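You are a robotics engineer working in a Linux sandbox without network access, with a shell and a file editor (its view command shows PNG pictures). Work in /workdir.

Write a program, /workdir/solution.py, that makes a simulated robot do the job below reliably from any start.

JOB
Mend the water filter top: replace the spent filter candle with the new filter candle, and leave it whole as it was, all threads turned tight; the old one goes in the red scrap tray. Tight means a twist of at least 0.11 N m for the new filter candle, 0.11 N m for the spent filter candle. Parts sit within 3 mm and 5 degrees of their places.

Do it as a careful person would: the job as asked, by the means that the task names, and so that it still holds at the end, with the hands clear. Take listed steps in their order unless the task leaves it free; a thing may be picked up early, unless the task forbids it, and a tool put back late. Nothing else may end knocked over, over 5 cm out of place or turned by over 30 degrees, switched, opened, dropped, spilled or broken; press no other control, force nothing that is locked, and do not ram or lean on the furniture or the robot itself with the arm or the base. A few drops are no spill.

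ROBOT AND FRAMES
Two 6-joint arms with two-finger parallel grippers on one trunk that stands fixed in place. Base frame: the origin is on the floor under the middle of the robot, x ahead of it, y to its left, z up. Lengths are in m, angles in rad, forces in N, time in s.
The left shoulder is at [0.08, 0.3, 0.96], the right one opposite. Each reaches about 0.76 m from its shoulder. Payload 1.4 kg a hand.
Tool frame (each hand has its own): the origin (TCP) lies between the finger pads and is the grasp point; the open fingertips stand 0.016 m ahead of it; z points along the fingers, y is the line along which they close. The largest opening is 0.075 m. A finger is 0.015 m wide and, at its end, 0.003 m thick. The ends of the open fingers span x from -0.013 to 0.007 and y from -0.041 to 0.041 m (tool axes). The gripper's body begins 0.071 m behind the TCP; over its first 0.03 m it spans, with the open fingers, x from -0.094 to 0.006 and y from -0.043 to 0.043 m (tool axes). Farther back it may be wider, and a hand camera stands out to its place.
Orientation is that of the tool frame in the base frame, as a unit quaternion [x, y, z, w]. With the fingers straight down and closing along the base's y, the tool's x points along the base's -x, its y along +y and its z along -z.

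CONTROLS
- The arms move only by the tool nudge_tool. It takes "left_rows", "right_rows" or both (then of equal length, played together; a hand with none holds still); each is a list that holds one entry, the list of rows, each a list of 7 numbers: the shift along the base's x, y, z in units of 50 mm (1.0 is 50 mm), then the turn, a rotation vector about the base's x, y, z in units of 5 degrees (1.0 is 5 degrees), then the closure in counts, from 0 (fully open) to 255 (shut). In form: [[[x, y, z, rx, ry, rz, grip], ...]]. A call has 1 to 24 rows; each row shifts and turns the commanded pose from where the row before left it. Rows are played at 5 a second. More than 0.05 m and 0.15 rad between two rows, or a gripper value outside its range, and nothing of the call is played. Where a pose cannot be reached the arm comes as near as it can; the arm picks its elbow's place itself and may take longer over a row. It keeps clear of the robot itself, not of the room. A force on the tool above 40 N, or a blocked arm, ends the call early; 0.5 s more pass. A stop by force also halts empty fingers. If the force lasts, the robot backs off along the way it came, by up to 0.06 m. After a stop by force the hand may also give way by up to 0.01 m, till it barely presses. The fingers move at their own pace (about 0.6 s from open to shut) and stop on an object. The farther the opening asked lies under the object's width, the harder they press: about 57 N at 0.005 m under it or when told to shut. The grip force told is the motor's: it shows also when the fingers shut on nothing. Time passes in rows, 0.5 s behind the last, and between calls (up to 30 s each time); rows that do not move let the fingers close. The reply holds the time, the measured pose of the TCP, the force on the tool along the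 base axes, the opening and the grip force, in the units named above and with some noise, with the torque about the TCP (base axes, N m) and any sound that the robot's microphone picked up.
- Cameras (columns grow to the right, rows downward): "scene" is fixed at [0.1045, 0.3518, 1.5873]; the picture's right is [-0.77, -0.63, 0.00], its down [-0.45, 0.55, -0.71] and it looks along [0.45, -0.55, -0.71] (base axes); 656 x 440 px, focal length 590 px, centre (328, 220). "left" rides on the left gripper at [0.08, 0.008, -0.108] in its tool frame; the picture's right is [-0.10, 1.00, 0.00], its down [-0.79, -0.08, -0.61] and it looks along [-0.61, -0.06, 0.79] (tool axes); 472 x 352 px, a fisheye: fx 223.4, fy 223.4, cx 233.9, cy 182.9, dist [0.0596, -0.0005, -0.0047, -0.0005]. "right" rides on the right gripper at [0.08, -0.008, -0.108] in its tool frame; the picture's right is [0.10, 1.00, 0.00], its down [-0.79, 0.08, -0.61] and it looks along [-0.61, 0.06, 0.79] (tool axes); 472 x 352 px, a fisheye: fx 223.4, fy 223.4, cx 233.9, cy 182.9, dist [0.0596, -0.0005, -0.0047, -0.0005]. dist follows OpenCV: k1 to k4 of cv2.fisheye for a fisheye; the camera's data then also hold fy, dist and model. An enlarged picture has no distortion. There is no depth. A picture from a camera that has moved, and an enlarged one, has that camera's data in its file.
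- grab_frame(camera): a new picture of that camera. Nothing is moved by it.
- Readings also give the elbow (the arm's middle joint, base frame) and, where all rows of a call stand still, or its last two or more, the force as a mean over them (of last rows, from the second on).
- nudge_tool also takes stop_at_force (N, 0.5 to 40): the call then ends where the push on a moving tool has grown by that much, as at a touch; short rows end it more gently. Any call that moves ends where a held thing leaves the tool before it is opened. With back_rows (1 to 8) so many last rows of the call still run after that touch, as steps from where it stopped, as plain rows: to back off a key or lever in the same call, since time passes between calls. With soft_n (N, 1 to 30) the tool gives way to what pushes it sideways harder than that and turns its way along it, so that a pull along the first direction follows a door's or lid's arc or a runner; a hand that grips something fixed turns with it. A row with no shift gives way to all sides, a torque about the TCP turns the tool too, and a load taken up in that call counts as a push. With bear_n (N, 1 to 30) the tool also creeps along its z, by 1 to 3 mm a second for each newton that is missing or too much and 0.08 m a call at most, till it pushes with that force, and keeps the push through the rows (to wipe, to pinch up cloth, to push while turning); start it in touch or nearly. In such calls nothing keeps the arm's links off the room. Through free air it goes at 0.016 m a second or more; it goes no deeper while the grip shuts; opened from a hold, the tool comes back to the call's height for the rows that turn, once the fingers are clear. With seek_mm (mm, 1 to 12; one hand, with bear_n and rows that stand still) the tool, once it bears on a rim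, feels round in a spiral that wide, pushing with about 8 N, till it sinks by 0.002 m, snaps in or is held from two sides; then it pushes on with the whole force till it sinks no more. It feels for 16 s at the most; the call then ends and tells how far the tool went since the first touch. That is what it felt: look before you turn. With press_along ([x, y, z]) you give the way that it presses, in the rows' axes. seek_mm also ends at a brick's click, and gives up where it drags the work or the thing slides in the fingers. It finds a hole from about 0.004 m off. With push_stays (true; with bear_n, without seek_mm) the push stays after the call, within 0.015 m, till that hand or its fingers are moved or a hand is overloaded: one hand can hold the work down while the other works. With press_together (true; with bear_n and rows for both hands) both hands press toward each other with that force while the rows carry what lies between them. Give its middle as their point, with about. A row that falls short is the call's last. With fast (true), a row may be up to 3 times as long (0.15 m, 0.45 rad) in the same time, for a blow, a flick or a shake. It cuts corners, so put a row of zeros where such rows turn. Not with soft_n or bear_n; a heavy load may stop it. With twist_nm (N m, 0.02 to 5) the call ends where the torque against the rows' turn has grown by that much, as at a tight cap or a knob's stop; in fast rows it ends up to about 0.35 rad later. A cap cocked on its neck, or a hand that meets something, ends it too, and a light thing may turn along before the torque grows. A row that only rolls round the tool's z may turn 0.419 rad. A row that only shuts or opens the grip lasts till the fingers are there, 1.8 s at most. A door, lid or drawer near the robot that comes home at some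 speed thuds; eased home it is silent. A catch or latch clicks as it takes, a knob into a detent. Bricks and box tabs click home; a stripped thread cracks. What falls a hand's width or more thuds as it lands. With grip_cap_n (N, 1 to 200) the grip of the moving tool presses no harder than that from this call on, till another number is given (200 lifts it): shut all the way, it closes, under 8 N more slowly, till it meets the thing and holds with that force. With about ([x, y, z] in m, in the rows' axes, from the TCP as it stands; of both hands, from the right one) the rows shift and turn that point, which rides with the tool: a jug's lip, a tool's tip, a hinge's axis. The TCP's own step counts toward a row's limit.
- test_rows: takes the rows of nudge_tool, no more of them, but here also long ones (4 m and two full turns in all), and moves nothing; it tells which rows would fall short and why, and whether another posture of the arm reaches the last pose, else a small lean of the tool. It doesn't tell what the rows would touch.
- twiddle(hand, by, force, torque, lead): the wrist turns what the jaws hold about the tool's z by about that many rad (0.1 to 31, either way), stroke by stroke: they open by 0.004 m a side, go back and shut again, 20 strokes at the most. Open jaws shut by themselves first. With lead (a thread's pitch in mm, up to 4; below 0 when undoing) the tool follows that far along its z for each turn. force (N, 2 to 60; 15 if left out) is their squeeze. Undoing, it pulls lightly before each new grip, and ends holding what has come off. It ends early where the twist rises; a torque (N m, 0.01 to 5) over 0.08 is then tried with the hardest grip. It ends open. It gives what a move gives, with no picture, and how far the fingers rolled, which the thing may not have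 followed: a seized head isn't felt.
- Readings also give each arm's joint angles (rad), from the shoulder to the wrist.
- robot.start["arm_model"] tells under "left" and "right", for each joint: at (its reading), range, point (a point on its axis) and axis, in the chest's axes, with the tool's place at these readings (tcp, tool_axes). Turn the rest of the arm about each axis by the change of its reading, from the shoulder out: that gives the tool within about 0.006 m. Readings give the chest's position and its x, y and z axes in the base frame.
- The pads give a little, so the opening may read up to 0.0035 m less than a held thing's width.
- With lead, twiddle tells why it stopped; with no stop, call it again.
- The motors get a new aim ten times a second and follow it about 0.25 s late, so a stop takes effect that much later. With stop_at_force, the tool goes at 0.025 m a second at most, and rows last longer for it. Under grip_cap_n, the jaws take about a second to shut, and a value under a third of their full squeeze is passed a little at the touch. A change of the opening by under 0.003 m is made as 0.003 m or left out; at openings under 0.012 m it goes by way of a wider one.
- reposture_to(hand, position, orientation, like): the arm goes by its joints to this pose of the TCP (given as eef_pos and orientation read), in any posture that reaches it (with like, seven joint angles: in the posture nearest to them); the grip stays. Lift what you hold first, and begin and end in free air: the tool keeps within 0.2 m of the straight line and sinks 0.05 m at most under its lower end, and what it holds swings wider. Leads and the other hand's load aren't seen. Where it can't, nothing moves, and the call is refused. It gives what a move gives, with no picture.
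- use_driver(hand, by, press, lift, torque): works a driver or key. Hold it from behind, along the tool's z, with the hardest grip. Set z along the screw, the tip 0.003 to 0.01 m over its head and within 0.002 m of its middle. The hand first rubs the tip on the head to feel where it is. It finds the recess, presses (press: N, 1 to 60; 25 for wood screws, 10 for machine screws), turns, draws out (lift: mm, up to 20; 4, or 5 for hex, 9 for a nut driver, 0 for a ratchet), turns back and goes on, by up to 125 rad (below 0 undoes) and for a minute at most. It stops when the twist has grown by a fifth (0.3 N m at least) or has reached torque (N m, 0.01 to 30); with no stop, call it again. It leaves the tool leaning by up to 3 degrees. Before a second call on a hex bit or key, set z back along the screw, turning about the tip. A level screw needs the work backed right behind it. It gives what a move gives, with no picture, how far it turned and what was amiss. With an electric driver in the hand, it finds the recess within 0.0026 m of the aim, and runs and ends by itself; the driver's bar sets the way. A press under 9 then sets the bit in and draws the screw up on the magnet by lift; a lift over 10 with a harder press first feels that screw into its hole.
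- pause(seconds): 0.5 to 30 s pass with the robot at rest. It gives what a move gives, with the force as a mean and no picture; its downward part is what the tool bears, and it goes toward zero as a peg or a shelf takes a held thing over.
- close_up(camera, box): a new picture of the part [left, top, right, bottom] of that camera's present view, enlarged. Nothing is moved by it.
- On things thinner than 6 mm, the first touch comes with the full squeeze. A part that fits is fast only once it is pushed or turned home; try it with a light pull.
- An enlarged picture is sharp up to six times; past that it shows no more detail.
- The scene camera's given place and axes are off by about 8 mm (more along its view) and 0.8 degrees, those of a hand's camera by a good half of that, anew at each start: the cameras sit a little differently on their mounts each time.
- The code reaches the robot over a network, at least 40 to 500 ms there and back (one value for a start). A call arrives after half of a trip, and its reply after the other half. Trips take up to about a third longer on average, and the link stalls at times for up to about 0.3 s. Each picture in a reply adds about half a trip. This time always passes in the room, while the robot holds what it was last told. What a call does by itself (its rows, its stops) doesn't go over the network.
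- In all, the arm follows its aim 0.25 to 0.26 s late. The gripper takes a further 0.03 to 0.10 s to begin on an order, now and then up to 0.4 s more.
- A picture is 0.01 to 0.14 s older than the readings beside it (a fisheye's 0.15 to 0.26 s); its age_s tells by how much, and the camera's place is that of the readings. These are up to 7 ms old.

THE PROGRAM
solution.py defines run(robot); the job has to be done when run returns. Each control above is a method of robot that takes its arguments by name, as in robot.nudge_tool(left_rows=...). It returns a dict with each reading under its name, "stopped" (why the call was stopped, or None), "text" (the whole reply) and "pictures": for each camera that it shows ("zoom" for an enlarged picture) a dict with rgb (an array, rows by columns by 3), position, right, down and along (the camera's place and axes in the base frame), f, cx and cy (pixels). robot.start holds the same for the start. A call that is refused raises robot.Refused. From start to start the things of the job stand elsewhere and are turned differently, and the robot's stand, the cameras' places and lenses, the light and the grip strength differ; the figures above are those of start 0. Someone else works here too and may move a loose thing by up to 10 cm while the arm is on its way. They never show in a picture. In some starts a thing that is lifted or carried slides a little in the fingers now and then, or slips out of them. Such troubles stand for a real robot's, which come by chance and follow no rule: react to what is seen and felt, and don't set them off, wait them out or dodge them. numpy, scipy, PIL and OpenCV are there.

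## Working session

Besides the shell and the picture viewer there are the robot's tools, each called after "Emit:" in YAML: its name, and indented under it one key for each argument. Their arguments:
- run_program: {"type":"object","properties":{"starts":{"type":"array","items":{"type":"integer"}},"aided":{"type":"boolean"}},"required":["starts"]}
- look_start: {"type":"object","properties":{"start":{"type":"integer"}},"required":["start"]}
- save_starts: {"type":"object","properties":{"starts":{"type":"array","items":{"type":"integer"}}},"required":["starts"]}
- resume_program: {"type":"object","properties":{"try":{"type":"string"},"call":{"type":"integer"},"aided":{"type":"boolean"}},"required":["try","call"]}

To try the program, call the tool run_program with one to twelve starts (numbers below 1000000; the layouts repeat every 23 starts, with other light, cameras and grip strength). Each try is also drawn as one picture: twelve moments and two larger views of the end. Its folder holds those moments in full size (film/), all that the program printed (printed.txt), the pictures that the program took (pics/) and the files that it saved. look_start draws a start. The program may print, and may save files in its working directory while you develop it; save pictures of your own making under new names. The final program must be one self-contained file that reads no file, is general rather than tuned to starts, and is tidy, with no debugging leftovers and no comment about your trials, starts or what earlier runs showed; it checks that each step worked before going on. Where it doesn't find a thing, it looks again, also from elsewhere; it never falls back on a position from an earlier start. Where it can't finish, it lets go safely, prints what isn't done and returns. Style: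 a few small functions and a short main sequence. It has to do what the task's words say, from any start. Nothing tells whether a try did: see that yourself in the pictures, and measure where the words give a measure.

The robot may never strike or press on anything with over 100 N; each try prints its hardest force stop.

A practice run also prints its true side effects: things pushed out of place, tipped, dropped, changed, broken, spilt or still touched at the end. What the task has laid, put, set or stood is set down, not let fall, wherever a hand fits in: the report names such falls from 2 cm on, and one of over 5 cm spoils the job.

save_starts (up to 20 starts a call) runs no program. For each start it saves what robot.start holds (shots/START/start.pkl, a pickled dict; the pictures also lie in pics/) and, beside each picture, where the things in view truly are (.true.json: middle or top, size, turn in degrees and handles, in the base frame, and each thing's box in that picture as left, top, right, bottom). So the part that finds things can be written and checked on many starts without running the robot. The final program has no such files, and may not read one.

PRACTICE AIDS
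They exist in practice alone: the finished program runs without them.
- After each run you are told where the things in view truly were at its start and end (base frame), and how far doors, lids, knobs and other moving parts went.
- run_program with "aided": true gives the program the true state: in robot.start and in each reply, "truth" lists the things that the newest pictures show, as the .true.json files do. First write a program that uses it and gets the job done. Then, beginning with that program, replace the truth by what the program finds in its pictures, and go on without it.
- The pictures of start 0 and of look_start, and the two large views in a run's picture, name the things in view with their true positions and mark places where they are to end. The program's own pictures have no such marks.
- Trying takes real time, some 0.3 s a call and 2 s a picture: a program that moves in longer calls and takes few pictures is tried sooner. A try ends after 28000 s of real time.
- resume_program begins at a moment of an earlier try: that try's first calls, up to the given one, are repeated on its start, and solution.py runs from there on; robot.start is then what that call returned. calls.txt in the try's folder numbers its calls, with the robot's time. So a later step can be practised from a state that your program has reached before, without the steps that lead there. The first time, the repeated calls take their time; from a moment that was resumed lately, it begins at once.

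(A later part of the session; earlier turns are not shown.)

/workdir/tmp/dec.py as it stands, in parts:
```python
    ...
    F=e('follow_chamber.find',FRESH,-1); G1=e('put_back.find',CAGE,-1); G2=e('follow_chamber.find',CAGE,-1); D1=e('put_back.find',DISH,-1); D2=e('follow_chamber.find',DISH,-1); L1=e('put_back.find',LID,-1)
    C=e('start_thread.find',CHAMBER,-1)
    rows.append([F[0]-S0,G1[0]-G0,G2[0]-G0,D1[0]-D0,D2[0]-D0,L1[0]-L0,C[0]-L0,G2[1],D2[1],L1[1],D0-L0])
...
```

Emit:
run_program:
  starts: [400,401,402,403,404,405,406,407,408,409,410,411]
  aided: true

```text
start 400: the program ran to its end; ended at 278 s after 152 calls; force stops 0; side effects: fl candle is still touched; picture: runs/032_start400/film.png
truly, at the start (base frame, m): chamber lid middle [0.547, -0.31, 0.889], turned -90.0 degrees; new filter candle middle [0.545, 0.16, 0.774], turned 94.0 degrees; red scrap tray top [0.477, 0.004, 0.751], turned -131.0 degrees; filter chamber middle [0.547, -0.31, 0.808], turned -90.0 degrees; filter work board middle [0.547, -0.11, 0.748], turned -90.0 degrees; scrap tray middle [0.477, 0.004, 0.762], turned 139.0 degrees
truly, at the end (base frame, m): chamber lid middle [0.547, -0.31, 0.889], turned -90.0 degrees; new filter candle middle [0.484, -0.407, 0.933], turned 116.0 degrees; red scrap tray top [0.477, 0.004, 0.751], turned -131.0 degrees; filter chamber middle [0.547, -0.31, 0.808], turned -90.0 degrees; filter work board middle [0.547, -0.11, 0.748], turned -90.0 degrees; scrap tray middle [0.477, 0.004, 0.762], turned 139.0 degrees
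mode swing
injected slip
calls 153 pictures 32 time 277.7 real 686
recovered

start 401: the program ran to its end; ended at 393 s after 179 calls; force stops 0; side effects: fl candle is still touched; picture: runs/032_start401/film.png
truly, at the start (base frame, m): chamber lid middle [0.497, -0.26, 0.889], turned -90.0 degrees; new filter candle middle [0.497, 0.183, 0.774], turned 13.0 degrees; red scrap tray top [0.421, 0.029, 0.751], turned 159.0 degrees; filter chamber middle [0.497, -0.26, 0.808], turned -90.0 degrees; scrap tray middle [0.421, 0.029, 0.762], turned 69.0 degrees; filter work board middle [0.497, -0.06, 0.748], turned -90.0 degrees; washing basket middle [0.57, 0.555, 0.78], turned 0.0 degrees
truly, at the end (base frame, m): chamber lid middle [0.5, -0.265, 0.889], turned -90.0 degrees; new filter candle middle [0.446, -0.365, 0.93], turned 122.0 degrees; red scrap tray top [0.416, 0.036, 0.751], turned 159.0 degrees; filter chamber middle [0.497, -0.261, 0.808], turned -90.0 degrees; filter work board middle [0.497, -0.06, 0.748], turned -90.0 degrees; scrap tray middle [0.416, 0.036, 0.762], turned 69.0 degrees; washing basket middle [0.57, 0.555, 0.78], turned 0.0 degrees; green school t-shirt middle [0.573, 0.561, 0.769], its own corners (two of the hem, then the upper outer ends) [[0.586, 0.528, 0.745], [0.59, 0.554, 0.74], [0.658, 0.619, 0.74], [0.471, 0.534, 0.74]], the middle of its top edge [0.555, 0.605, 0.741], 22% lying open
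mode dome
injected slip
calls 180 pictures 33 time 392.3 real 993
recovered

start 402: the program ran to its end; ended at 264 s after 125 calls; force stops 0; side effects: fl candle is still touched; picture: runs/032_start402/film.png
truly, at the start (base frame, m): chamber lid middle [0.447, -0.31, 0.889], turned -90.0 degrees; new filter candle middle [0.429, 0.233, 0.774], turned 8.0 degrees; red scrap tray top [0.417, 0.002, 0.751], turned -36.0 degrees; filter chamber middle [0.447, -0.31, 0.808], turned -90.0 degrees; green school t-shirt middle [0.523, 0.511, 0.769], its own corners (two of the hem, then the upper outer ends) [[0.536, 0.478, 0.745], [0.54, 0.504, 0.74], [0.608, 0.569, 0.74], [0.421, 0.484, 0.74]], the middle of its top edge [0.505, 0.555, 0.741], 22% lying open; washing basket middle [0.52, 0.505, 0.78], turned 0.0 degrees; filter work board middle [0.447, -0.11, 0.748], turned -90.0 degrees; scrap tray middle [0.417, 0.002, 0.762], turned -126.0 degrees
truly, at the end (base frame, m): chamber lid middle [0.447, -0.31, 0.889], turned -90.0 degrees; new filter candle middle [0.336, -0.097, 0.781], turned -6.0 degrees; red scrap tray top [0.419, -0.004, 0.751], turned -39.0 degrees; filter work board middle [0.447, -0.11, 0.748], turned -90.0 degrees; scrap tray middle [0.419, -0.004, 0.762], turned -129.0 degrees; filter chamber middle [0.447, -0.31, 0.808], turned -90.0 degrees; green school t-shirt middle [0.523, 0.511, 0.769], its own corners (two of the hem, then the upper outer ends) [[0.536, 0.478, 0.745], [0.54, 0.504, 0.74], [0.608, 0.569, 0.74], [0.421, 0.484, 0.74]], the middle of its top edge [0.505, 0.555, 0.741], 22% lying open; washing basket middle [0.52, 0.505, 0.78], turned 0.0 degrees; leaflet middle [0.728, -0.11, 0.868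], turned -90.0 degrees
mode swing
injected slip
the new candle has to be gripped anew
calls 126 pictures 27 time 264.2 real 742
recovered

start 403: the program ran to its end; ended at 207 s after 126 calls; force stops 0; side effects: fl candle is still touched; picture: runs/032_start403/film.png
truly, at the start (base frame, m): chamber lid middle [0.547, -0.36, 0.889], turned -90.0 degrees; new filter candle middle [0.505, 0.043, 0.774], turned -77.0 degrees; red scrap tray top [0.546, -0.078, 0.751], turned 120.0 degrees; filter chamber middle [0.547, -0.36, 0.808], turned -90.0 degrees; filter work board middle [0.547, -0.16, 0.748], turned -90.0 degrees; washing basket middle [0.62, 0.455, 0.78], turned 0.0 degrees; green school t-shirt middle [0.623, 0.461, 0.769], its own corners (two of the hem, then the upper outer ends) [[0.636, 0.428, 0.745], [0.64, 0.454, 0.74], [0.708, 0.519, 0.74], [0.521, 0.434, 0.74]], the middle of its top edge [0.605, 0.505, 0.741], 22% lying open
truly, at the end (base frame, m): chamber lid middle [0.548, -0.361, 0.889], turned -90.0 degrees; new filter candle middle [0.48, -0.449, 0.938], turned 155.0 degrees; red scrap tray top [0.56, -0.097, 0.751], turned 130.0 degrees; filter chamber middle [0.547, -0.36, 0.808], turned -90.0 degrees; filter work board middle [0.547, -0.16, 0.748], turned -90.0 degrees; scrap tray middle [0.56, -0.097, 0.762], turned 40.0 degrees; washing basket middle [0.62, 0.455, 0.78], turned 0.0 degrees; green school t-shirt middle [0.623, 0.461, 0.769], its own corners (two of the hem, then the upper outer ends) [[0.636, 0.428, 0.745], [0.64, 0.454, 0.74], [0.708, 0.519, 0.74], [0.521, 0.434, 0.74]], the middle of its top edge [0.605, 0.505, 0.741], 22% lying open
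mode swing
injected slip
calls 127 pictures 25 time 207.4 real 583
recovered

start 404: the program ran to its end; ended at 407 s after 203 calls; force stops 0; side effects: fl chamber was pushed out of place; fl candle is still touched; picture: runs/032_start404/film.png
truly, at the start (base frame, m): chamber lid middle [0.447, -0.26, 0.889], turned -90.0 degrees; new filter candle middle [0.489, 0.004, 0.774], turned 130.0 degrees; red scrap tray top [0.316, -0.023, 0.751], turned 47.0 degrees; filter chamber middle [0.447, -0.26, 0.808], turned -90.0 degrees; scrap tray middle [0.316, -0.023, 0.762], turned -43.0 degrees; filter work board middle [0.447, -0.06, 0.748], turned -90.0 degrees; washing basket middle [0.52, 0.555, 0.78], turned 0.0 degrees; green school t-shirt middle [0.523, 0.561, 0.769], its own corners (two of the hem, then the upper outer ends) [[0.536, 0.528, 0.745], [0.54, 0.554, 0.74], [0.608, 0.619, 0.74], [0.421, 0.534, 0.74]], the middle of its top edge [0.505, 0.605, 0.741], 22% lying open
truly, at the end (base frame, m): chamber lid middle [0.407, -0.388, 0.889], turned -81.0 degrees; new filter candle middle [0.402, -0.349, 0.936], turned 120.0 degrees; red scrap tray top [0.314, -0.022, 0.751], turned 48.0 degrees; filter chamber middle [0.408, -0.383, 0.808], turned -82.0 degrees; filter work board middle [0.447, -0.06, 0.748], turned -90.0 degrees; scrap tray middle [0.314, -0.022, 0.762], turned -42.0 degrees; washing basket middle [0.52, 0.555, 0.78], turned 0.0 degrees; green school t-shirt middle [0.523, 0.561, 0.769], its own corners (two of the hem, then the upper outer ends) [[0.536, 0.528, 0.745], [0.54, 0.554, 0.74], [0.608, 0.619, 0.74], [0.421, 0.534, 0.74]], the middle of its top edge [0.505, 0.605, 0.741], 22% lying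 open
mode dome
the new candle lies out of reach
stopped in row 7 (right hand): the held thing left the tool; the commanded pose is now the measured one
calls 204 pictures 39 time 407.2 real 1041
recovered

start 405: the program ran to its end; ended at 276 s after 147 calls; force stops 0; side effects: fl candle is still touched; picture: runs/032_start405/film.png
truly, at the start (base frame, m): chamber lid middle [0.447, -0.26, 0.889], turned -90.0 degrees; new filter candle middle [0.43, 0.395, 0.769], turned -84.0 degrees; red scrap tray top [0.398, 0.102, 0.751], turned -61.0 degrees; scrap tray middle [0.398, 0.102, 0.762], turned -151.0 degrees; filter chamber middle [0.447, -0.26, 0.808], turned -90.0 degrees; washing basket middle [0.52, 0.557, 0.78], turned 0.0 degrees; green school t-shirt middle [0.523, 0.563, 0.769], its own corners (two of the hem, then the upper outer ends) [[0.536, 0.529, 0.745], [0.54, 0.556, 0.74], [0.609, 0.62, 0.74], [0.421, 0.536, 0.74]], the middle of its top edge [0.505, 0.606, 0.741], 22% lying open
truly, at the end (base frame, m): chamber lid middle [0.447, -0.26, 0.889], turned -90.0 degrees; new filter candle middle [0.347, -0.031, 0.781], turned 76.0 degrees; red scrap tray top [0.398, 0.102, 0.751], turned -62.0 degrees; filter work board middle [0.447, -0.06, 0.748], turned -90.0 degrees; scrap tray middle [0.398, 0.102, 0.762], turned -152.0 degrees; filter chamber middle [0.447, -0.26, 0.808], turned -90.0 degrees; green school t-shirt middle [0.523, 0.563, 0.769], its own corners (two of the hem, then the upper outer ends) [[0.536, 0.529, 0.745], [0.54, 0.556, 0.74], [0.609, 0.62, 0.74], [0.421, 0.536, 0.74]], the middle of its top edge [0.505, 0.606, 0.741], 22% lying open; washing basket middle [0.52, 0.557, 0.78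], turned 0.0 degrees; leaflet middle [0.731, -0.086, 0.868], turned -89.0 degrees
mode swing
injected slip
the new candle has to be gripped anew
calls 148 pictures 31 time 276.2 real 758
recovered

start 406: the program ran to its end; ended at 930 s after 296 calls; force stops 0; side effects: none; picture: runs/032_start406/film.png
truly, at the start (base frame, m): chamber lid middle [0.497, -0.21, 0.889], turned -90.0 degrees; new filter candle middle [0.464, 0.258, 0.774], turned -17.0 degrees; red scrap tray top [0.4, 0.022, 0.751], turned 27.0 degrees; scrap tray middle [0.4, 0.022, 0.762], turned -63.0 degrees; filter chamber middle [0.497, -0.21, 0.808], turned -90.0 degrees; filter work board middle [0.497, -0.01, 0.748], turned -90.0 degrees
truly, at the end (base frame, m): chamber lid middle [0.512, -0.212, 0.889], turned -91.0 degrees; new filter candle middle [0.371, -0.1, 0.774], turned -27.0 degrees; red scrap tray top [0.4, 0.022, 0.751], turned 27.0 degrees; filter chamber middle [0.507, -0.212, 0.808], turned -92.0 degrees; scrap tray middle [0.4, 0.022, 0.762], turned -63.0 degrees; filter work board middle [0.497, -0.01, 0.748], turned -90.0 degrees
mode dome
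injected slip
the new candle is not to be found
the new candle is not to be found
the new candle is not to be found
the new candle is not to be found
Stopped: the new candle is not to be found. Not done: fit the new candle; screw it tight; put back the cage; put back the dish; put back the lid
calls 297 pictures 62 time 930.0 real 2274

start 407: the program ran to its end; ended at 184 s after 109 calls; force stops 0; side effects: fl candle is still touched; picture: runs/032_start407/film.png
truly, at the start (base frame, m): chamber lid middle [0.497, -0.31, 0.889], turned -90.0 degrees; new filter candle middle [0.5, 0.116, 0.774], turned -66.0 degrees; red scrap tray top [0.474, -0.088, 0.751], turned 4.0 degrees; filter chamber middle [0.497, -0.31, 0.808], turned -90.0 degrees; scrap tray middle [0.474, -0.088, 0.762], turned -86.0 degrees; washing basket middle [0.57, 0.505, 0.78], turned 0.0 degrees; green school t-shirt middle [0.573, 0.511, 0.769], its own corners (two of the hem, then the upper outer ends) [[0.586, 0.478, 0.745], [0.59, 0.504, 0.74], [0.658, 0.569, 0.74], [0.471, 0.484, 0.74]], the middle of its top edge [0.555, 0.555, 0.741], 22% lying open; filter work board middle [0.497, -0.11, 0.748], turned -90.0 degrees
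truly, at the end (base frame, m): chamber lid middle [0.499, -0.316, 0.889], turned -90.0 degrees; new filter candle middle [0.432, -0.407, 0.935], turned 107.0 degrees; red scrap tray top [0.474, -0.088, 0.751], turned 4.0 degrees; filter chamber middle [0.498, -0.311, 0.808], turned -90.0 degrees; scrap tray middle [0.474, -0.088, 0.762], turned -86.0 degrees; filter work board middle [0.497, -0.11, 0.748], turned -90.0 degrees; washing basket middle [0.57, 0.505, 0.78], turned 0.0 degrees; green school t-shirt middle [0.573, 0.511, 0.769], its own corners (two of the hem, then the upper outer ends) [[0.586, 0.478, 0.745], [0.59, 0.504, 0.74], [0.658, 0.569, 0.74], [0.471, 0.484, 0.74]], the middle of its top edge [0.555, 0.555, 0.741], 22% lying open
mode dome
the new candle lies out of reach
calls 110 pictures 25 time 184.3 real 413
recovered

start 408: the program ran to its end; ended at 266 s after 147 calls; force stops 0; side effects: fl candle is still touched; picture: runs/032_start408/film.png
truly, at the start (base frame, m): chamber lid middle [0.497, -0.21, 0.889], turned -90.0 degrees; new filter candle middle [0.389, 0.413, 0.774], turned 103.0 degrees; red scrap tray top [0.523, 0.047, 0.751], turned 71.0 degrees; filter chamber middle [0.497, -0.21, 0.808], turned -90.0 degrees; filter work board middle [0.497, -0.01, 0.748], turned -90.0 degrees; scrap tray middle [0.523, 0.047, 0.762], turned -19.0 degrees
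truly, at the end (base frame, m): chamber lid middle [0.5, -0.214, 0.889], turned -89.0 degrees; new filter candle middle [0.453, -0.317, 0.93], turned 174.0 degrees; red scrap tray top [0.523, 0.047, 0.751], turned 71.0 degrees; filter chamber middle [0.497, -0.21, 0.808], turned -90.0 degrees; filter work board middle [0.497, -0.01, 0.748], turned -90.0 degrees; scrap tray middle [0.523, 0.047, 0.762], turned -19.0 degrees
mode dome
the new candle lies out of reach
calls 148 pictures 32 time 265.5 real 701
recovered

start 409: the program ran to its end; ended at 271 s after 170 calls; force stops 0; side effects: fl candle is still touched; picture: runs/032_start409/film.png
truly, at the start (base frame, m): chamber lid middle [0.497, -0.26, 0.889], turned -90.0 degrees; new filter candle middle [0.509, 0.207, 0.774], turned 22.0 degrees; red scrap tray top [0.439, 0.026, 0.751], turned 156.0 degrees; filter chamber middle [0.497, -0.26, 0.808], turned -90.0 degrees; scrap tray middle [0.439, 0.026, 0.762], turned 66.0 degrees; filter work board middle [0.497, -0.06, 0.748], turned -90.0 degrees
truly, at the end (base frame, m): chamber lid middle [0.5, -0.265, 0.889], turned -89.0 degrees; new filter candle middle [0.445, -0.362, 0.935], turned 115.0 degrees; red scrap tray top [0.448, 0.036, 0.751], turned 152.0 degrees; filter chamber middle [0.497, -0.261, 0.808], turned -90.0 degrees; filter work board middle [0.497, -0.06, 0.748], turned -90.0 degrees; scrap tray middle [0.448, 0.036, 0.762], turned 62.0 degrees
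mode dome
stopped in row 2 (left hand): the held thing left the tool; the commanded pose is now the measured one
calls 171 pictures 34 time 270.6 real 661
recovered

start 410: the program ran to its end; ended at 228 s after 118 calls; force stops 1, the hardest at 40 N; side effects: fl candle is still touched; picture: runs/032_start410/film.png
truly, at the start (base frame, m): chamber lid middle [0.497, -0.26, 0.889], turned -90.0 degrees; new filter candle middle [0.519, 0.301, 0.774], turned 35.0 degrees; red scrap tray top [0.368, -0.008, 0.751], turned -62.0 degrees; filter chamber middle [0.497, -0.26, 0.808], turned -90.0 degrees; scrap tray middle [0.368, -0.008, 0.762], turned -152.0 degrees; filter work board middle [0.497, -0.06, 0.748], turned -90.0 degrees
truly, at the end (base frame, m): chamber lid middle [0.499, -0.262, 0.889], turned -90.0 degrees; new filter candle middle [0.444, -0.365, 0.933], turned -65.0 degrees; red scrap tray top [0.368, -0.008, 0.751], turned -62.0 degrees; filter chamber middle [0.497, -0.26, 0.808], turned -90.0 degrees; filter work board middle [0.497, -0.06, 0.748], turned -90.0 degrees; scrap tray middle [0.368, -0.008, 0.762], turned -152.0 degrees
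mode dome
stopped in row 23 (left hand): the force on the tool passed its limit at 40 N (the readings are from after the stop); the commanded pose is now the measured one
calls 119 pictures 26 time 227.6 real 594
recovered

start 411: the program ran to its end; ended at 255 s after 137 calls; force stops 0; side effects: fl candle is still touched; picture: runs/032_start411/film.png
truly, at the start (base frame, m): chamber lid middle [0.547, -0.26, 0.889], turned -90.0 degrees; new filter candle middle [0.472, 0.099, 0.774], turned 168.0 degrees; red scrap tray top [0.411, -0.071, 0.751], turned 47.0 degrees; scrap tray middle [0.411, -0.071, 0.762], turned -43.0 degrees; filter chamber middle [0.547, -0.26, 0.808], turned -90.0 degrees; filter work board middle [0.547, -0.06, 0.748], turned -90.0 degrees
truly, at the end (base frame, m): chamber lid middle [0.549, -0.261, 0.889], turned -90.0 degrees; new filter candle middle [0.495, -0.364, 0.935], turned 74.0 degrees; red scrap tray top [0.411, -0.071, 0.751], turned 47.0 degrees; filter chamber middle [0.547, -0.26, 0.808], turned -90.0 degrees; scrap tray middle [0.411, -0.071, 0.762], turned -43.0 degrees; filter work board middle [0.547, -0.06, 0.748], turned -90.0 degrees
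mode dome
the new candle has not stayed where it was put
calls 138 pictures 30 time 255.1 real 737
recovered
```

```bash
cd /workdir; for s in 401 406 411; do echo == $s; grep -E "start_thread" runs/032_start$s/dev.txt | grep -v reconcile | cut -c1-230 | sed 's/start_thread\.//' | head -40; done
```

```text
== 401
60 104 hand_over.find SEE new can 0.91 [  0.4 241.   29.9] tilt az90 el-3 T[  0. 243.  27.] y13 t95 
69 125 hand_over.pick_lying.pick.travel MOVE short [ 5.1 -4.4  5.8] [3.7 3.7 5.6] room -0.15 at [ -4.8 219.4  82.2] miss [ 2.3 -1.1  4.6] e [ 0.  -0.5 -0.1 -0.2  0.1 -0.2] F [ 1.8 -1.6 -1. ] Tz 0.0 g65.2
71 127 hand_over.pick_lying.pick SEE new can 0.84 [ -2.6 242.6  32.6] tilt az89 el-4 T[  0. 243.  27.] y13 t95 
78 140 hand_over.pick_lying.pick.close_on MOVE short [ 0.8  0.1 -7.6] [3.2 4.4 3. ] room -0.09 at [ -3.9 216.7  48.8] miss [-1.1  2.2 -8. ] e [-0.1  1.6 -1.2  0.6 -0.3 -1.1] F [ 3.6 -2.8 15.9] Tz 0.3 g64.8
79 141 hand_over.pick_lying.pick GRIP at [ -4.2 217.8  48.6] miss [-0.9  1.  -7.8] e [-0.1  1.8 -1.8  0.7 -0.3 -0.6] F [-4.7  4.1 15.8] Tz -0.2 g55.1 off [-7.4  0.   0.5]
80 145 hand_over MOVE short [12.5 -7.  25.9] [ 1.2 -1.2  3.5] room -0.11 at [-16.7 224.8 142.8] miss [10.9 -4.7 24.3] e [ 0.  -2.7 -1.2 -1.   1.5 -0.2] F [ 2.1 -1.  -2.2] Tz 0.01 g55.1
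81 149 hand_over MOVE short [12.2  0.1  7.3] [-0.  -3.3  0.1] room 0.34 at [-119.7  253.8  173.2] miss [12.2  0.1  7.3] e [-0.  -0.7 -1.2 -1.5  0.4  0.1] F [ 2.7 -0.1 -0.8] Tz 0.02 g55.1
88 161 hand_over.set_down MOVE short [ 7.7  0.2 -1.9] [ 0.2 -1.6  0.1] room 0.34 at [-115.2  253.7   77.4] miss [ 7.7  0.2 -1.9] e [-0.   0.4 -0.2 -1.8  0.4  0.2] F [-0.3  0.5  5.4] Tz -0.06 g55.1
89 163 hand_over.set_down PUSH 1 at [-115.5  252.    74.1] miss [  7.9   1.9 -14.6] e [ 0.5  1.5  0.7 -4.5  2.  -0.4] F [-4.5  6.4 22.2] Tz -0.11 g55.1
90 164 hand_over.set_down RELAX [-115.2  250.8   76.5] T[-118.  239.   50.] y66 t167
94 169 hand_over.set_down SEE new can 0.36 [-127.3  238.    51.5] tilt az175 el-74 T[-127.  243.   48.] y66 t173 
94 169 hand_over FELL T[-127.  243.   48.] y66 t173
124 278 regain.pick_loose.pick SEE new can 0.72 [-129.7  241.5   48.5] tilt az14 el-83 T[-127.  243.   48.] y66 t173 
126 282 regain.pick_loose.pick GRIP at [-134.4  242.1   76. ] miss [1.3 2.2 1.3] e [-0.3 -0.3 -0.2  0.4  0.1 -0.2] F [-0.9  0.3 -0.4] Tz 0.02 g56.2 off [-2.2  0.   1.1]
130 297 carry_to.set_down PUSH 1 at [-141.9   -7.5   37.7] miss [-2.   1.4 -7.1] e [ 0.2  1.  -0.2  0.2  0.5 -0.1] F [-1.6  0.8  3.2] Tz 0.05 g56.2
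131 298 carry_to.set_down RELAX [-141.3   -8.1   38.8] T[-127.  -25.   27.] y-143 t93
135 303 carry_to.set_down SEE new can 0.66 [-127.4  -35.5   29.7] tilt az-59 el-12 T[-127.  -26.   27.] y-140 t95 
148 330 hand_over.fetch.find SEE new can 0.32 [-115.4  -63.2   32.1] tilt az109 el-5 T[-127.  -26.   27.] y-140 t95 
148 330 hand_over.fetch.find SEE new can 0.85 [-129.   -32.9   31. ] tilt az-60 el-4 T[-127.  -26.   27.] y-140 t95 
150 340 hand_over.fetch.pick_lying.pick.travel MOVE short [ 1.2  2.  -3.1] [ 0.5  0.1 -0.1] room 0.60 at [-131.4  -32.9   91.4] miss [ 1.2  2.  -3.1] e [-0.2  0.4 -0.2  0.2  0.2 -0.3] F [ 0.6 -1.   0.5] Tz 0.01 g64.1
152 341 hand_over.fetch.pick_lying.pick SEE new can 0.72 [-130.9  -31.8   31.4] tilt az-60 el-4 T[-127.  -26.   27.] y-140 t95 
159 353 hand_over.fetch.pick_lying.pick GRIP at [-132.2  -29.    36.8] miss [ 0.2 -0.8  1.9] e [ 0.   0.  -0.6  0.5 -0.1  0.2] F [ 1.2 -2.4  0.5] Tz -0.02 g51.5 off [ 1.9  0.  -0.7]
162 360 hand_over MOVE short [ 2.5 -1.9  3.9] [-0.7 -0.6 -0.1] room 0.78 at [-72.1  45.7 212.6] miss [ 2.5 -1.9  3.9] e [-0.1  0.1 -0.4 -0.8 -0.3  0.1] F [ 1.3 -1.8 -1.9] Tz -0.01 g51.5
164 362 hand_over.check_hold.clearest SEE new can 0.67 [-71.4  40.3 212.6] tilt az-88 el50 T[-71.  46. 206.] y139 t42 
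164 362 hand_over.check_hold.clearest SEE new can 0.64 [-71.4  40.3 212.6] tilt az-88 el50 T[-71.  46. 206.] y139 t42 
164 362 hand_over.check_hold.clearest SEE new can 0.40 [-68.7  19.9 211.3] tilt az-89 el49 T[-71.  46. 206.] y139 t42 
169 371 hand_over.pick SEE new can 0.67 [-75.4  51.4 210.6] tilt az-89 el48 T[-71.  46. 206.] y139 t42 
172 375 hand_over.pick SEE new can 0.64 [-75.2  51.9 210.5] tilt az-88 el48 T[-71.  46. 206.] y139 t42 
173 377 hand_over.pick.close_on MOVE short [-0.6  0.5 -2.2] [0.1 0.1 0.1] room 0.95 at [-78.4  34.8 231.9] miss [-0.6  0.5 -2.2] e [ 0.   0.   0.6 -0.6 -0.1  0.1] F [0.9 0.9 1.2] Tz 0.07 g65.2
174 379 hand_over.pick GRIP at [-77.6  34.4 229.4] miss [-1.4  0.9  0.3] e [ 0.  -0.1  0.3 -0.4 -0.5  0.1] F [ 1.1 -0.2  1. ] Tz 0.01 g50.0 off [1.1 0.  0.4]
== 406
60 83 hand_over.find SEE new can 0.86 [-33.5 267.   30.4] tilt az59 el-4 T[-33. 268.  27.] y-17 t95 
65 92 hand_over.pick_lying.pick SEE new can 0.78 [-35.8 267.6  30. ] tilt az58 el-5 T[-33. 268.  27.] y-17 t95 
68 96 hand_over.pick_lying.pick GRIP at [-49.2 244.6  38.5] miss [-0.1  1.1  0.3] e [-0.1 -0.2  0.2 -0.1  0.1 -0.3] F [-1.2 -0.1 -0.2] Tz 0.01 g56.0 off [ 0.4  0.  -0.9]
72 109 hand_over.set_down PUSH 1 at [ 12.7 108.6  64.3] miss [ 1.   1.4 -3.4] e [-0.2  0.5 -0.1 -0.4  0.2  0. ] F [-0.3  0.3  2. ] Tz -0.02 g56.0
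73 110 hand_over.set_down RELAX [ 12.8 108.1  65.4] T[ 20. 110.  35.] y161 t179
77 113 hand_over.set_down SEE new can 0.83 [ 22.6 103.6  37.3] tilt az127 el-85 T[ 22. 107.  34.] y159 t175 
77 113 hand_over FELL T[ 22. 107.  34.] y159 t175
93 166 regain.pick_loose.pick.travel MOVE short [ 0.9 -0.7 -3.6] [-0.   0.4 -0.1] room 0.93 at [ -6.4  77.  112.1] miss [ 0.9 -0.7 -3.6] e [-0.1  0.5 -0.3  0.1 -0.1  0.1] F [0.5 0.4 2. ] Tz -0.04 g64.1
95 167 regain.pick_loose.pick SEE new can 0.84 [ 21.8 115.3  38.8] tilt az124 el-84 T[ 22. 107.  34.] y159 t175 
99 172 regain.pick_loose.pick GRIP at [ 19.5 108.6  63.5] miss [-0.9 -0.2  1.4] e [-0.  -0.3  0.   0.3 -0.5  0.2] F [2.4 1.6 0.2] Tz 0.0 g56.3 off [0.8 0.  1.4]
103 186 carry_to.set_down PUSH 1 at [-119.9 -113.5   47.9] miss [-14.4  -0.6 -13. ] e [ 0.2  1.8  0.6  2.  -0.2  0.1] F [-5.7  0.9  4.1] Tz -0.43 g56.3
104 186 carry_to.set_down RELAX [-119.3 -113.6   48.9] T[-114.  -93.   41.] y-8 t94
108 190 carry_to.set_down SEE new can 0.78 [-109.1  -94.8   30.8] tilt az73 el-4 T[-110.  -97.   27.] y-14 t95 
122 211 hand_over.fetch.find SEE new can 0.44 [-219.5  516.    19.2] tilt az-16 el-1 T[-110.  -97.   27.] y-14 t95 
122 211 hand_over.fetch.find SEE new can 0.59 [-161.1  345.4   29.4] tilt az-0 el19 T[-110.  -97.   27.] y-14 t95 
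126 238 hand_over.fetch.find SEE new can 0.29 [-215.6  493.4   23.8] tilt az-1 el18 T[-110.  -97.   27.] y-14 t95 
126 238 hand_over.fetch.find SEE new can 0.52 [-264.9  519.8   16.8] tilt az178 el7 T[-110.  -97.   27.] y-14 t95 
130 264 hand_over.fetch.find SEE new can 0.20 [-172.6  478.7   23.1] tilt az-179 el18 T[-110.  -97.   27.] y-14 t95 
130 264 hand_over.fetch.find SEE new can 0.43 [-45.3 476.6  13.9] tilt az-179 el7 T[-110.  -97.   27.] y-14 t95 
134 287 hand_over.fetch.find SEE new can 0.21 [-219.2  519.1   16.2] tilt az-40 el-5 T[-110.  -97.   27.] y-14 t95 
134 287 hand_over.fetch.find SEE new can 0.47 [-114.3  345.5   15.3] tilt az-102 el18 T[-110.  -97.   27.] y-14 t95 
151 356 regain.pick_loose.pick SEE new can 0.90 [-114.1  -94.6   29.8] tilt az74 el-5 T[-110.  -97.   27.] y-14 t95 
153 360 regain.pick_loose.pick GRIP at [-111.   -82.5   36.3] miss [0.5 0.2 0.6] e [-0.2 -0.  -0.2  0.2 -0.3  0.1] F [0.9 1.4 3. ] Tz 0.01 g51.2 off [ 0.6  0.  -0.3]
154 364 carry_to MOVE short [0.2 0.3 7.4] [-2.2  2.8 -0.6] room -0.07 at [-111.3  -82.8  207.4] miss [-0.8 -0.7  5.5] e [ 0.2 -0.8 -0.1  0.5  0.3  0.1] F [ 0.9  1.2 -1.2] Tz -0.02 g51.2
157 370 carry_to.set_down PUSH 1 at [-123.5  -79.    36.6] miss [-0.3 -0.2 -3. ] e [ 0.   0.4  0.1 -0.3 -0.1 -0.1] F [0.6 0.7 4.3] Tz 0.0 g51.2
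158 371 carry_to.set_down RELAX [-123.5  -79.    37.2] T[-127.  -92.   27.] y-28 t94
162 374 carry_to.set_down SEE new can 0.86 [-130.   -90.8   30.5] tilt az61 el-5 T[-126.  -92.   27.] y-28 t95 
175 394 hand_over.fetch.find SEE new can 0.40 [-219.5  506.9   20.5] tilt az-15 el-1 T[-126.  -92.   27.] y-28 t95 
175 394 hand_over.fetch.find SEE new can 0.63 [-162.1  414.1   34.6] tilt az-1 el19 T[-126.  -92.   27.] y-28 t95 
179 428 hand_over.fetch.find SEE new can 0.33 [-214.9  482.6   20.9] tilt az-4 el18 T[-126.  -92.   27.] y-28 t95 
179 428 hand_over.fetch.find SEE new can 0.49 [-265.3  513.    13.9] tilt az178 el7 T[-126.  -92.   27.] y-28 t95 
183 462 hand_over.fetch.find SEE new can 0.38 [-184.5  473.8   19. ] tilt az93 el-16 T[-126.  -92.   27.] y-28 t95 
183 462 hand_over.fetch.find SEE new can 0.43 [-73.1 533.6  27.3] tilt az109 el19 T[-126.  -92.   27.] y-28 t95 
187 496 hand_over.fetch.find SEE new can 0.26 [-220.6  471.6   23.6] tilt az6 el18 T[-126.  -92.   27.] y-28 t95 
187 496 hand_over.fetch.find SEE new can 0.55 [-279.1  483.2   10.5] tilt az-39 el1 T[-126.  -92.   27.] y-28 t95 
204 571 regain.pick_loose.pick SEE new can 0.82 [-129.6  -88.9   29.4] tilt az61 el-5 T[-126.  -92.   27.] y-28 t95 
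207 575 regain.pick_loose.pick GRIP at [-123.5  -77.9   36.4] miss [-0.2 -0.5 -0. ] e [-0.1 -0.1  0.2 -0.1 -0.2 -0.4] F [-1.  -1.3  0.7] Tz 0.0 g51.2 off [-0.1  0.   0.5]
211 586 carry_to.set_down PUSH 1 at [-124.   -77.7   36.3] miss [ 0.3 -1.4 -2.2] e [ 0.   0.2  0.2 -0.2  0.5 -0.1] F [0.1 0.7 3.9] Tz -0.04 g51.2
212 587 carry_to.set_down RELAX [-124.6  -78.1   36.8] T[-128.  -91.   27.] y-28 t95
216 590 carry_to.set_down SEE new can 0.80 [-130.4  -88.9   29.6] tilt az60 el-5 T[-128.  -91.   27.] y-28 t95 
== 411
64 102 hand_over.find SEE new can 0.89 [-76.9 156.6  31.2] tilt az-116 el-3 T[-75. 159.  27.] y168 t95 
68 107 hand_over.find.find SEE new can 0.88 [-76.7 156.2  31.2] tilt az-116 el-3 T[-75. 159.  27.] y168 t95 
74 120 hand_over.pick_lying.pick SEE new can 0.83 [-79.3 158.8  31.4] tilt az-116 el-4 T[-75. 159.  27.] y168 t95 
77 125 hand_over.pick_lying.pick GRIP at [-66.8 183.3  38.2] miss [-1.4 -1.1  1.7] e [ 0.2 -0.4  0.6 -0.2 -0.1 -0.2] F [-2.9  0.2  0. ] Tz 0.0 g56.1 off [ 1.9  0.  -1.5]
80 135 hand_over.set_down MOVE short [ 2.5 -2.2 -3.2] [-0.2 -0.5  0.3] room 0.86 at [-105.   358.1   80.7] miss [ 2.5 -2.2 -3.2] e [ 0.3  0.7 -0.2 -0.5  0.   0.7] F [-2.4  0.1  5.4] Tz -0.02 g55.8
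81 137 hand_over.set_down PUSH 1 at [-99.3 368.1  76. ] miss [ -3.1 -12.3 -14.5] e [ 0.1  1.1  0.8 -1.3 -4.3  0.6] F [-1.4  1.  10.4] Tz -0.03 g55.8
82 138 hand_over.set_down RELAX [-98.7 369.9  77.8] T[-95. 371.  47.] y-132 t171
86 142 hand_over.set_down SEE new can 0.27 [-96.3 384.1  44.4] tilt az63 el-78 T[-81. 413.  27.] y-15 t95 
111 207 hand_over.fetch.find SEE new can 0.94 [-81.7 412.7  30. ] tilt az-92 el-3 T[-81. 413.  27.] y-15 t95 
115 215 hand_over.fetch.pick_lying.pick SEE new can 0.72 [-84.4 414.   28. ] tilt az-91 el-4 T[-81. 413.  27.] y-15 t95 
118 221 hand_over.fetch.pick_lying.pick GRIP at [-84.8 416.2  34.4] miss [0.4 0.1 0.9] e [ 0.  -0.2  0.  -0.1  0.  -0.3] F [-1.5  0.3  0.6] Tz 0.0 g51.6 off [0.9 0.  0.2]
123 228 hand_over.check_hold.clearest SEE new can 0.71 [-127.    37.2  209.9] tilt az-88 el46 T[-125.   43.  203.] y81 t45 
123 228 hand_over.check_hold.clearest SEE new can 0.73 [-127.    37.2  209.9] tilt az-88 el46 T[-125.   43.  203.] y81 t45 
123 228 hand_over.check_hold.clearest SEE new can 0.74 [-127.    37.   209.9] tilt az-88 el46 T[-125.   43.  203.] y81 t45 
128 236 hand_over.pick SEE new can 0.68 [-129.1   47.7  207.6] tilt az-88 el44 T[-125.   43.  203.] y80 t45 
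131 240 hand_over.pick SEE new can 0.68 [-129.5   47.4  208.1] tilt az-89 el44 T[-126.   43.  203.] y80 t45 
133 243 hand_over.pick GRIP at [-133.7   29.3  225.1] miss [0.9 0.6 1.4] e [ 0.   0.1 -0.5  0.2 -0.2 -0.1] F [ 0.1 -0.4  1.4] Tz -0.11 g51.0 off [-1.2  0.  -0.6]
```

```bash
cd /workdir; for s in 400 402 403 405; do echo == $s; grep -E "start_thread" runs/032_start$s/dev.txt | grep -v reconcile | sed -n '/INJECT/,$p' | cut -c1-200 | sed 's/start_thread\.//' | head -20; done
```

```text
== 400
98 158 hand_over INJECT 4 26
100 162 hand_over FELL T[-14. 252.  27.] y-14 t95
127 228 hand_over.fetch.find SEE new can 0.95 [-14.6 251.3  27.8] tilt az66 el-4 T[-14. 252.  27.] y-14 t95 
132 237 hand_over.fetch.pick_lying.pick SEE new can 0.72 [-15.3 253.9  27.8] tilt az66 el-3 T[-14. 252.  27.] y-14 t95 
134 241 hand_over.fetch.pick_lying.pick.close_on MOVE short [-0.  -0.3 -2.2] [0.4 0.3 0. ] room 0.45 at [-16.8 251.1  36.6] miss [-0.  -0.3 -2.2] e [ 0.1  0.6 -0.7  0.5  0.2  0.1] F [ 0.3
135 242 hand_over.fetch.pick_lying.pick GRIP at [-17.7 251.1  34.1] miss [ 0.9 -0.3  0.3] e [-0.   0.3 -0.7  0.5  0.2 -0.2] F [-3.6  1.4  0.3] Tz -0.03 g51.4 off [ 0.3  0.  -0.1]
137 250 hand_over MOVE short [ 1.3 -2.3  5.5] [-1.  -1.4 -0.9] room 0.66 at [-126.6   93.3  203.5] miss [ 1.3 -2.3  5.5] e [-0.   0.   0.  -1.7 -0.9 -0.2] F [ 2.   0.1 -1.5] Tz 0.04 g51.4
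139 251 hand_over.check_hold.clearest SEE new can 0.71 [-124.9   84.7  201.3] tilt az-88 el48 T[-123.   90.  196.] y141 t44 
139 251 hand_over.check_hold.clearest SEE new can 0.68 [-124.9   84.7  201.3] tilt az-88 el48 T[-123.   90.  196.] y141 t44 
139 251 hand_over.check_hold.clearest SEE new can 0.70 [-124.9   84.7  201.4] tilt az-88 el48 T[-123.   90.  196.] y141 t44 
144 260 hand_over.pick SEE new can 0.70 [-130.6   89.   199.4] tilt az-89 el46 T[-123.   90.  195.] y141 t44 
147 265 hand_over.pick GRIP at [-130.9   71.7  219.7] miss [-3.   0.6 -1.2] e [ 0.1 -0.   0.3  0.1 -0.5  0.1] F [0.4 0.1 0.6] Tz -0.08 g50.2 off [3.  0.  1.4]
== 402
73 119 hand_over INJECT 7 28
75 124 hand_over FELL T[-37. 221.  34.] y-69 t22
94 180 regain.pick_loose.pick SEE new can 0.80 [-38.5 220.5  34.4] tilt [ 16.9 -11.6] T[-37. 221.  34.] y-69 t22 
96 184 regain.pick_loose.pick GRIP at [-36.2 217.8  57. ] miss [ 1.  -1.   2.7] e [ 0.1 -0.4 -0.1 -0.   0.2  0.1] F [-0.3 -0.3  1. ] Tz 0.0 g52.5 off [-0.3  0.  -3. ]
100 196 carry_to.set_down PUSH 1 at [-107.2   15.    58.8] miss [ 0.1 -2.6 -3.2] e [ 0.2  0.1  0.4 -1.   0.1  0.4] F [-0.3 -0.1  1.7] Tz 0.01 g52.5
101 197 carry_to.set_down RELAX [-107.    15.2   59.5] T[-111.   15.   34.] y-7 t21
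105 201 carry_to.set_down SEE new can 0.84 [-110.4   11.7   38.1] tilt [16.3 10. ] T[-111.   15.   34.] y-7 t22 
123 260 regain.pick_loose.pick SEE new can 0.84 [-112.8    9.8   36.2] tilt [17.8 10.3] T[-111.   15.   34.] y-7 t22 
125 264 regain.pick_loose.pick GRIP at [-109.    13.6   59.7] miss [0.2 1.3 1.3] e [ 0.1  0.  -0.4  0.2 -0.1  0.1] F [-0.2  0.   3.1] Tz -0.04 g51.2 off [ 0.6  0.  -1.5]
== 403
67 96 hand_over INJECT 11 17
68 100 hand_over !! None ['heard: thud']
69 101 hand_over FELL T[-95. 114.  27.] y-143 t95
96 161 hand_over.fetch.find SEE new can 0.89 [-94.6 110.   29.1] tilt az-55 el-3 T[-95. 114.  27.] y-143 t95 
98 166 hand_over.fetch.pick_lying.pick.travel MOVE short [1.7 0.6 5.4] [-0.8 -0.9  0.4] room 0.70 at [-98.2 112.2  80.3] miss [1.7 0.6 5.4] e [-0.2 -1.4  1.4 -1.2  0.2  0.2] F [-0.9  0.5 
100 167 hand_over.fetch.pick_lying.pick SEE new can 0.73 [-97.5 109.5  29.3] tilt az-55 el-3 T[-95. 114.  27.] y-143 t95 
106 175 hand_over.fetch.pick_lying.pick.close_on MOVE short [-0.3  0.6 -2. ] [-0.  -0.1  0. ] room 0.82 at [-99.1 111.8  37.8] miss [-0.3  0.6 -2. ] e [-0.   0.   0.5 -0.5 -0.   0. ] F [-
107 176 hand_over.fetch.pick_lying.pick GRIP at [-99.1 111.7  37.8] miss [-0.3  0.6 -2. ] e [-0.   0.   0.5 -0.5 -0.  -0. ] F [-1.6  1.  -0.3] Tz -0.02 g51.5 off [-2.   0.   0.6]
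112 183 hand_over.check_hold.clearest SEE new can 0.72 [-121.8  132.5  207.6] tilt az-91 el50 T[-123.  133.  203.] y177 t42 
112 183 hand_over.check_hold.clearest SEE new can 0.73 [-121.8  132.5  207.6] tilt az-91 el50 T[-123.  133.  203.] y177 t42 
112 183 hand_over.check_hold.clearest SEE new can 0.74 [-121.7  132.4  207.6] tilt az-91 el50 T[-123.  133.  203.] y177 t42 
116 190 hand_over.pick.travel MOVE short [0.2 1.5 3.8] [ 0.4 -0.7  0.3] room 0.95 at [-126.8   90.9  248.9] miss [0.2 1.5 3.8] e [ 0.2 -0.3 -0.1 -0.3 -0.2  0. ] F [-1.6 -0.3  0.5] Tz 0.06
118 191 hand_over.pick SEE new can 0.68 [-129.6  133.6  205.9] tilt az-91 el47 T[-122.  133.  204.] y177 t42 
121 195 hand_over.pick GRIP at [-133.   115.4  222.9] miss [-1.1  2.   2.3] e [ 0.4 -0.4  0.1  0.   0.5  0.6] F [0.1 0.3 0.9] Tz -0.04 g50.3 off [ 0.2  0.  -0.5]
== 405
94 139 hand_over INJECT 9 25
96 144 hand_over FELL T[ -4. 169.  38.] y19 t21
115 195 regain.pick_loose.pick SEE new can 0.77 [ -6.4 170.4  40.2] tilt [16.9 -6.3] T[ -4. 169.  38.] y19 t21 
117 198 regain.pick_loose.pick GRIP at [ -3.1 170.1  63.9] miss [ 0.5 -0.4  1.7] e [ 0.  -0.  -0.5  0.5 -0.2 -0.2] F [ 2.3 -0.1  1. ] Tz -0.06 g51.8 off [-0.1  0.  -1.8]
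121 212 carry_to.set_down PUSH 1 at [-97.7  31.   60.6] miss [ 2.1 -1.  -3.8] e [-0.1 -0.3  1.1 -1.9  0.1  0.1] F [ 1.6 -1.1  4.3] Tz 0.03 g51.8
122 213 carry_to.set_down RELAX [-97.8  31.7  61.5] T[-98.  31.  35.] y77 t24
126 216 carry_to.set_down SEE new can 0.76 [-102.6   29.2   33.3] tilt [23.  -0.5] T[-100.   29.   34.] y76 t22 
144 271 regain.pick_loose.pick SEE new can 0.68 [-102.8   33.6   35.1] tilt [21.8 -1.6] T[-100.   29.   34.] y76 t22 
147 276 regain.pick_loose.pick GRIP at [-97.4  33.4  62.1] miss [-0.6 -0.6 -1.7] e [ 0.  -0.2  0.7 -0.7  0.1 -0.3] F [-2.  -2.3 -0.2] Tz -0.01 g51.2 off [-0.1  0.   1.7]
```

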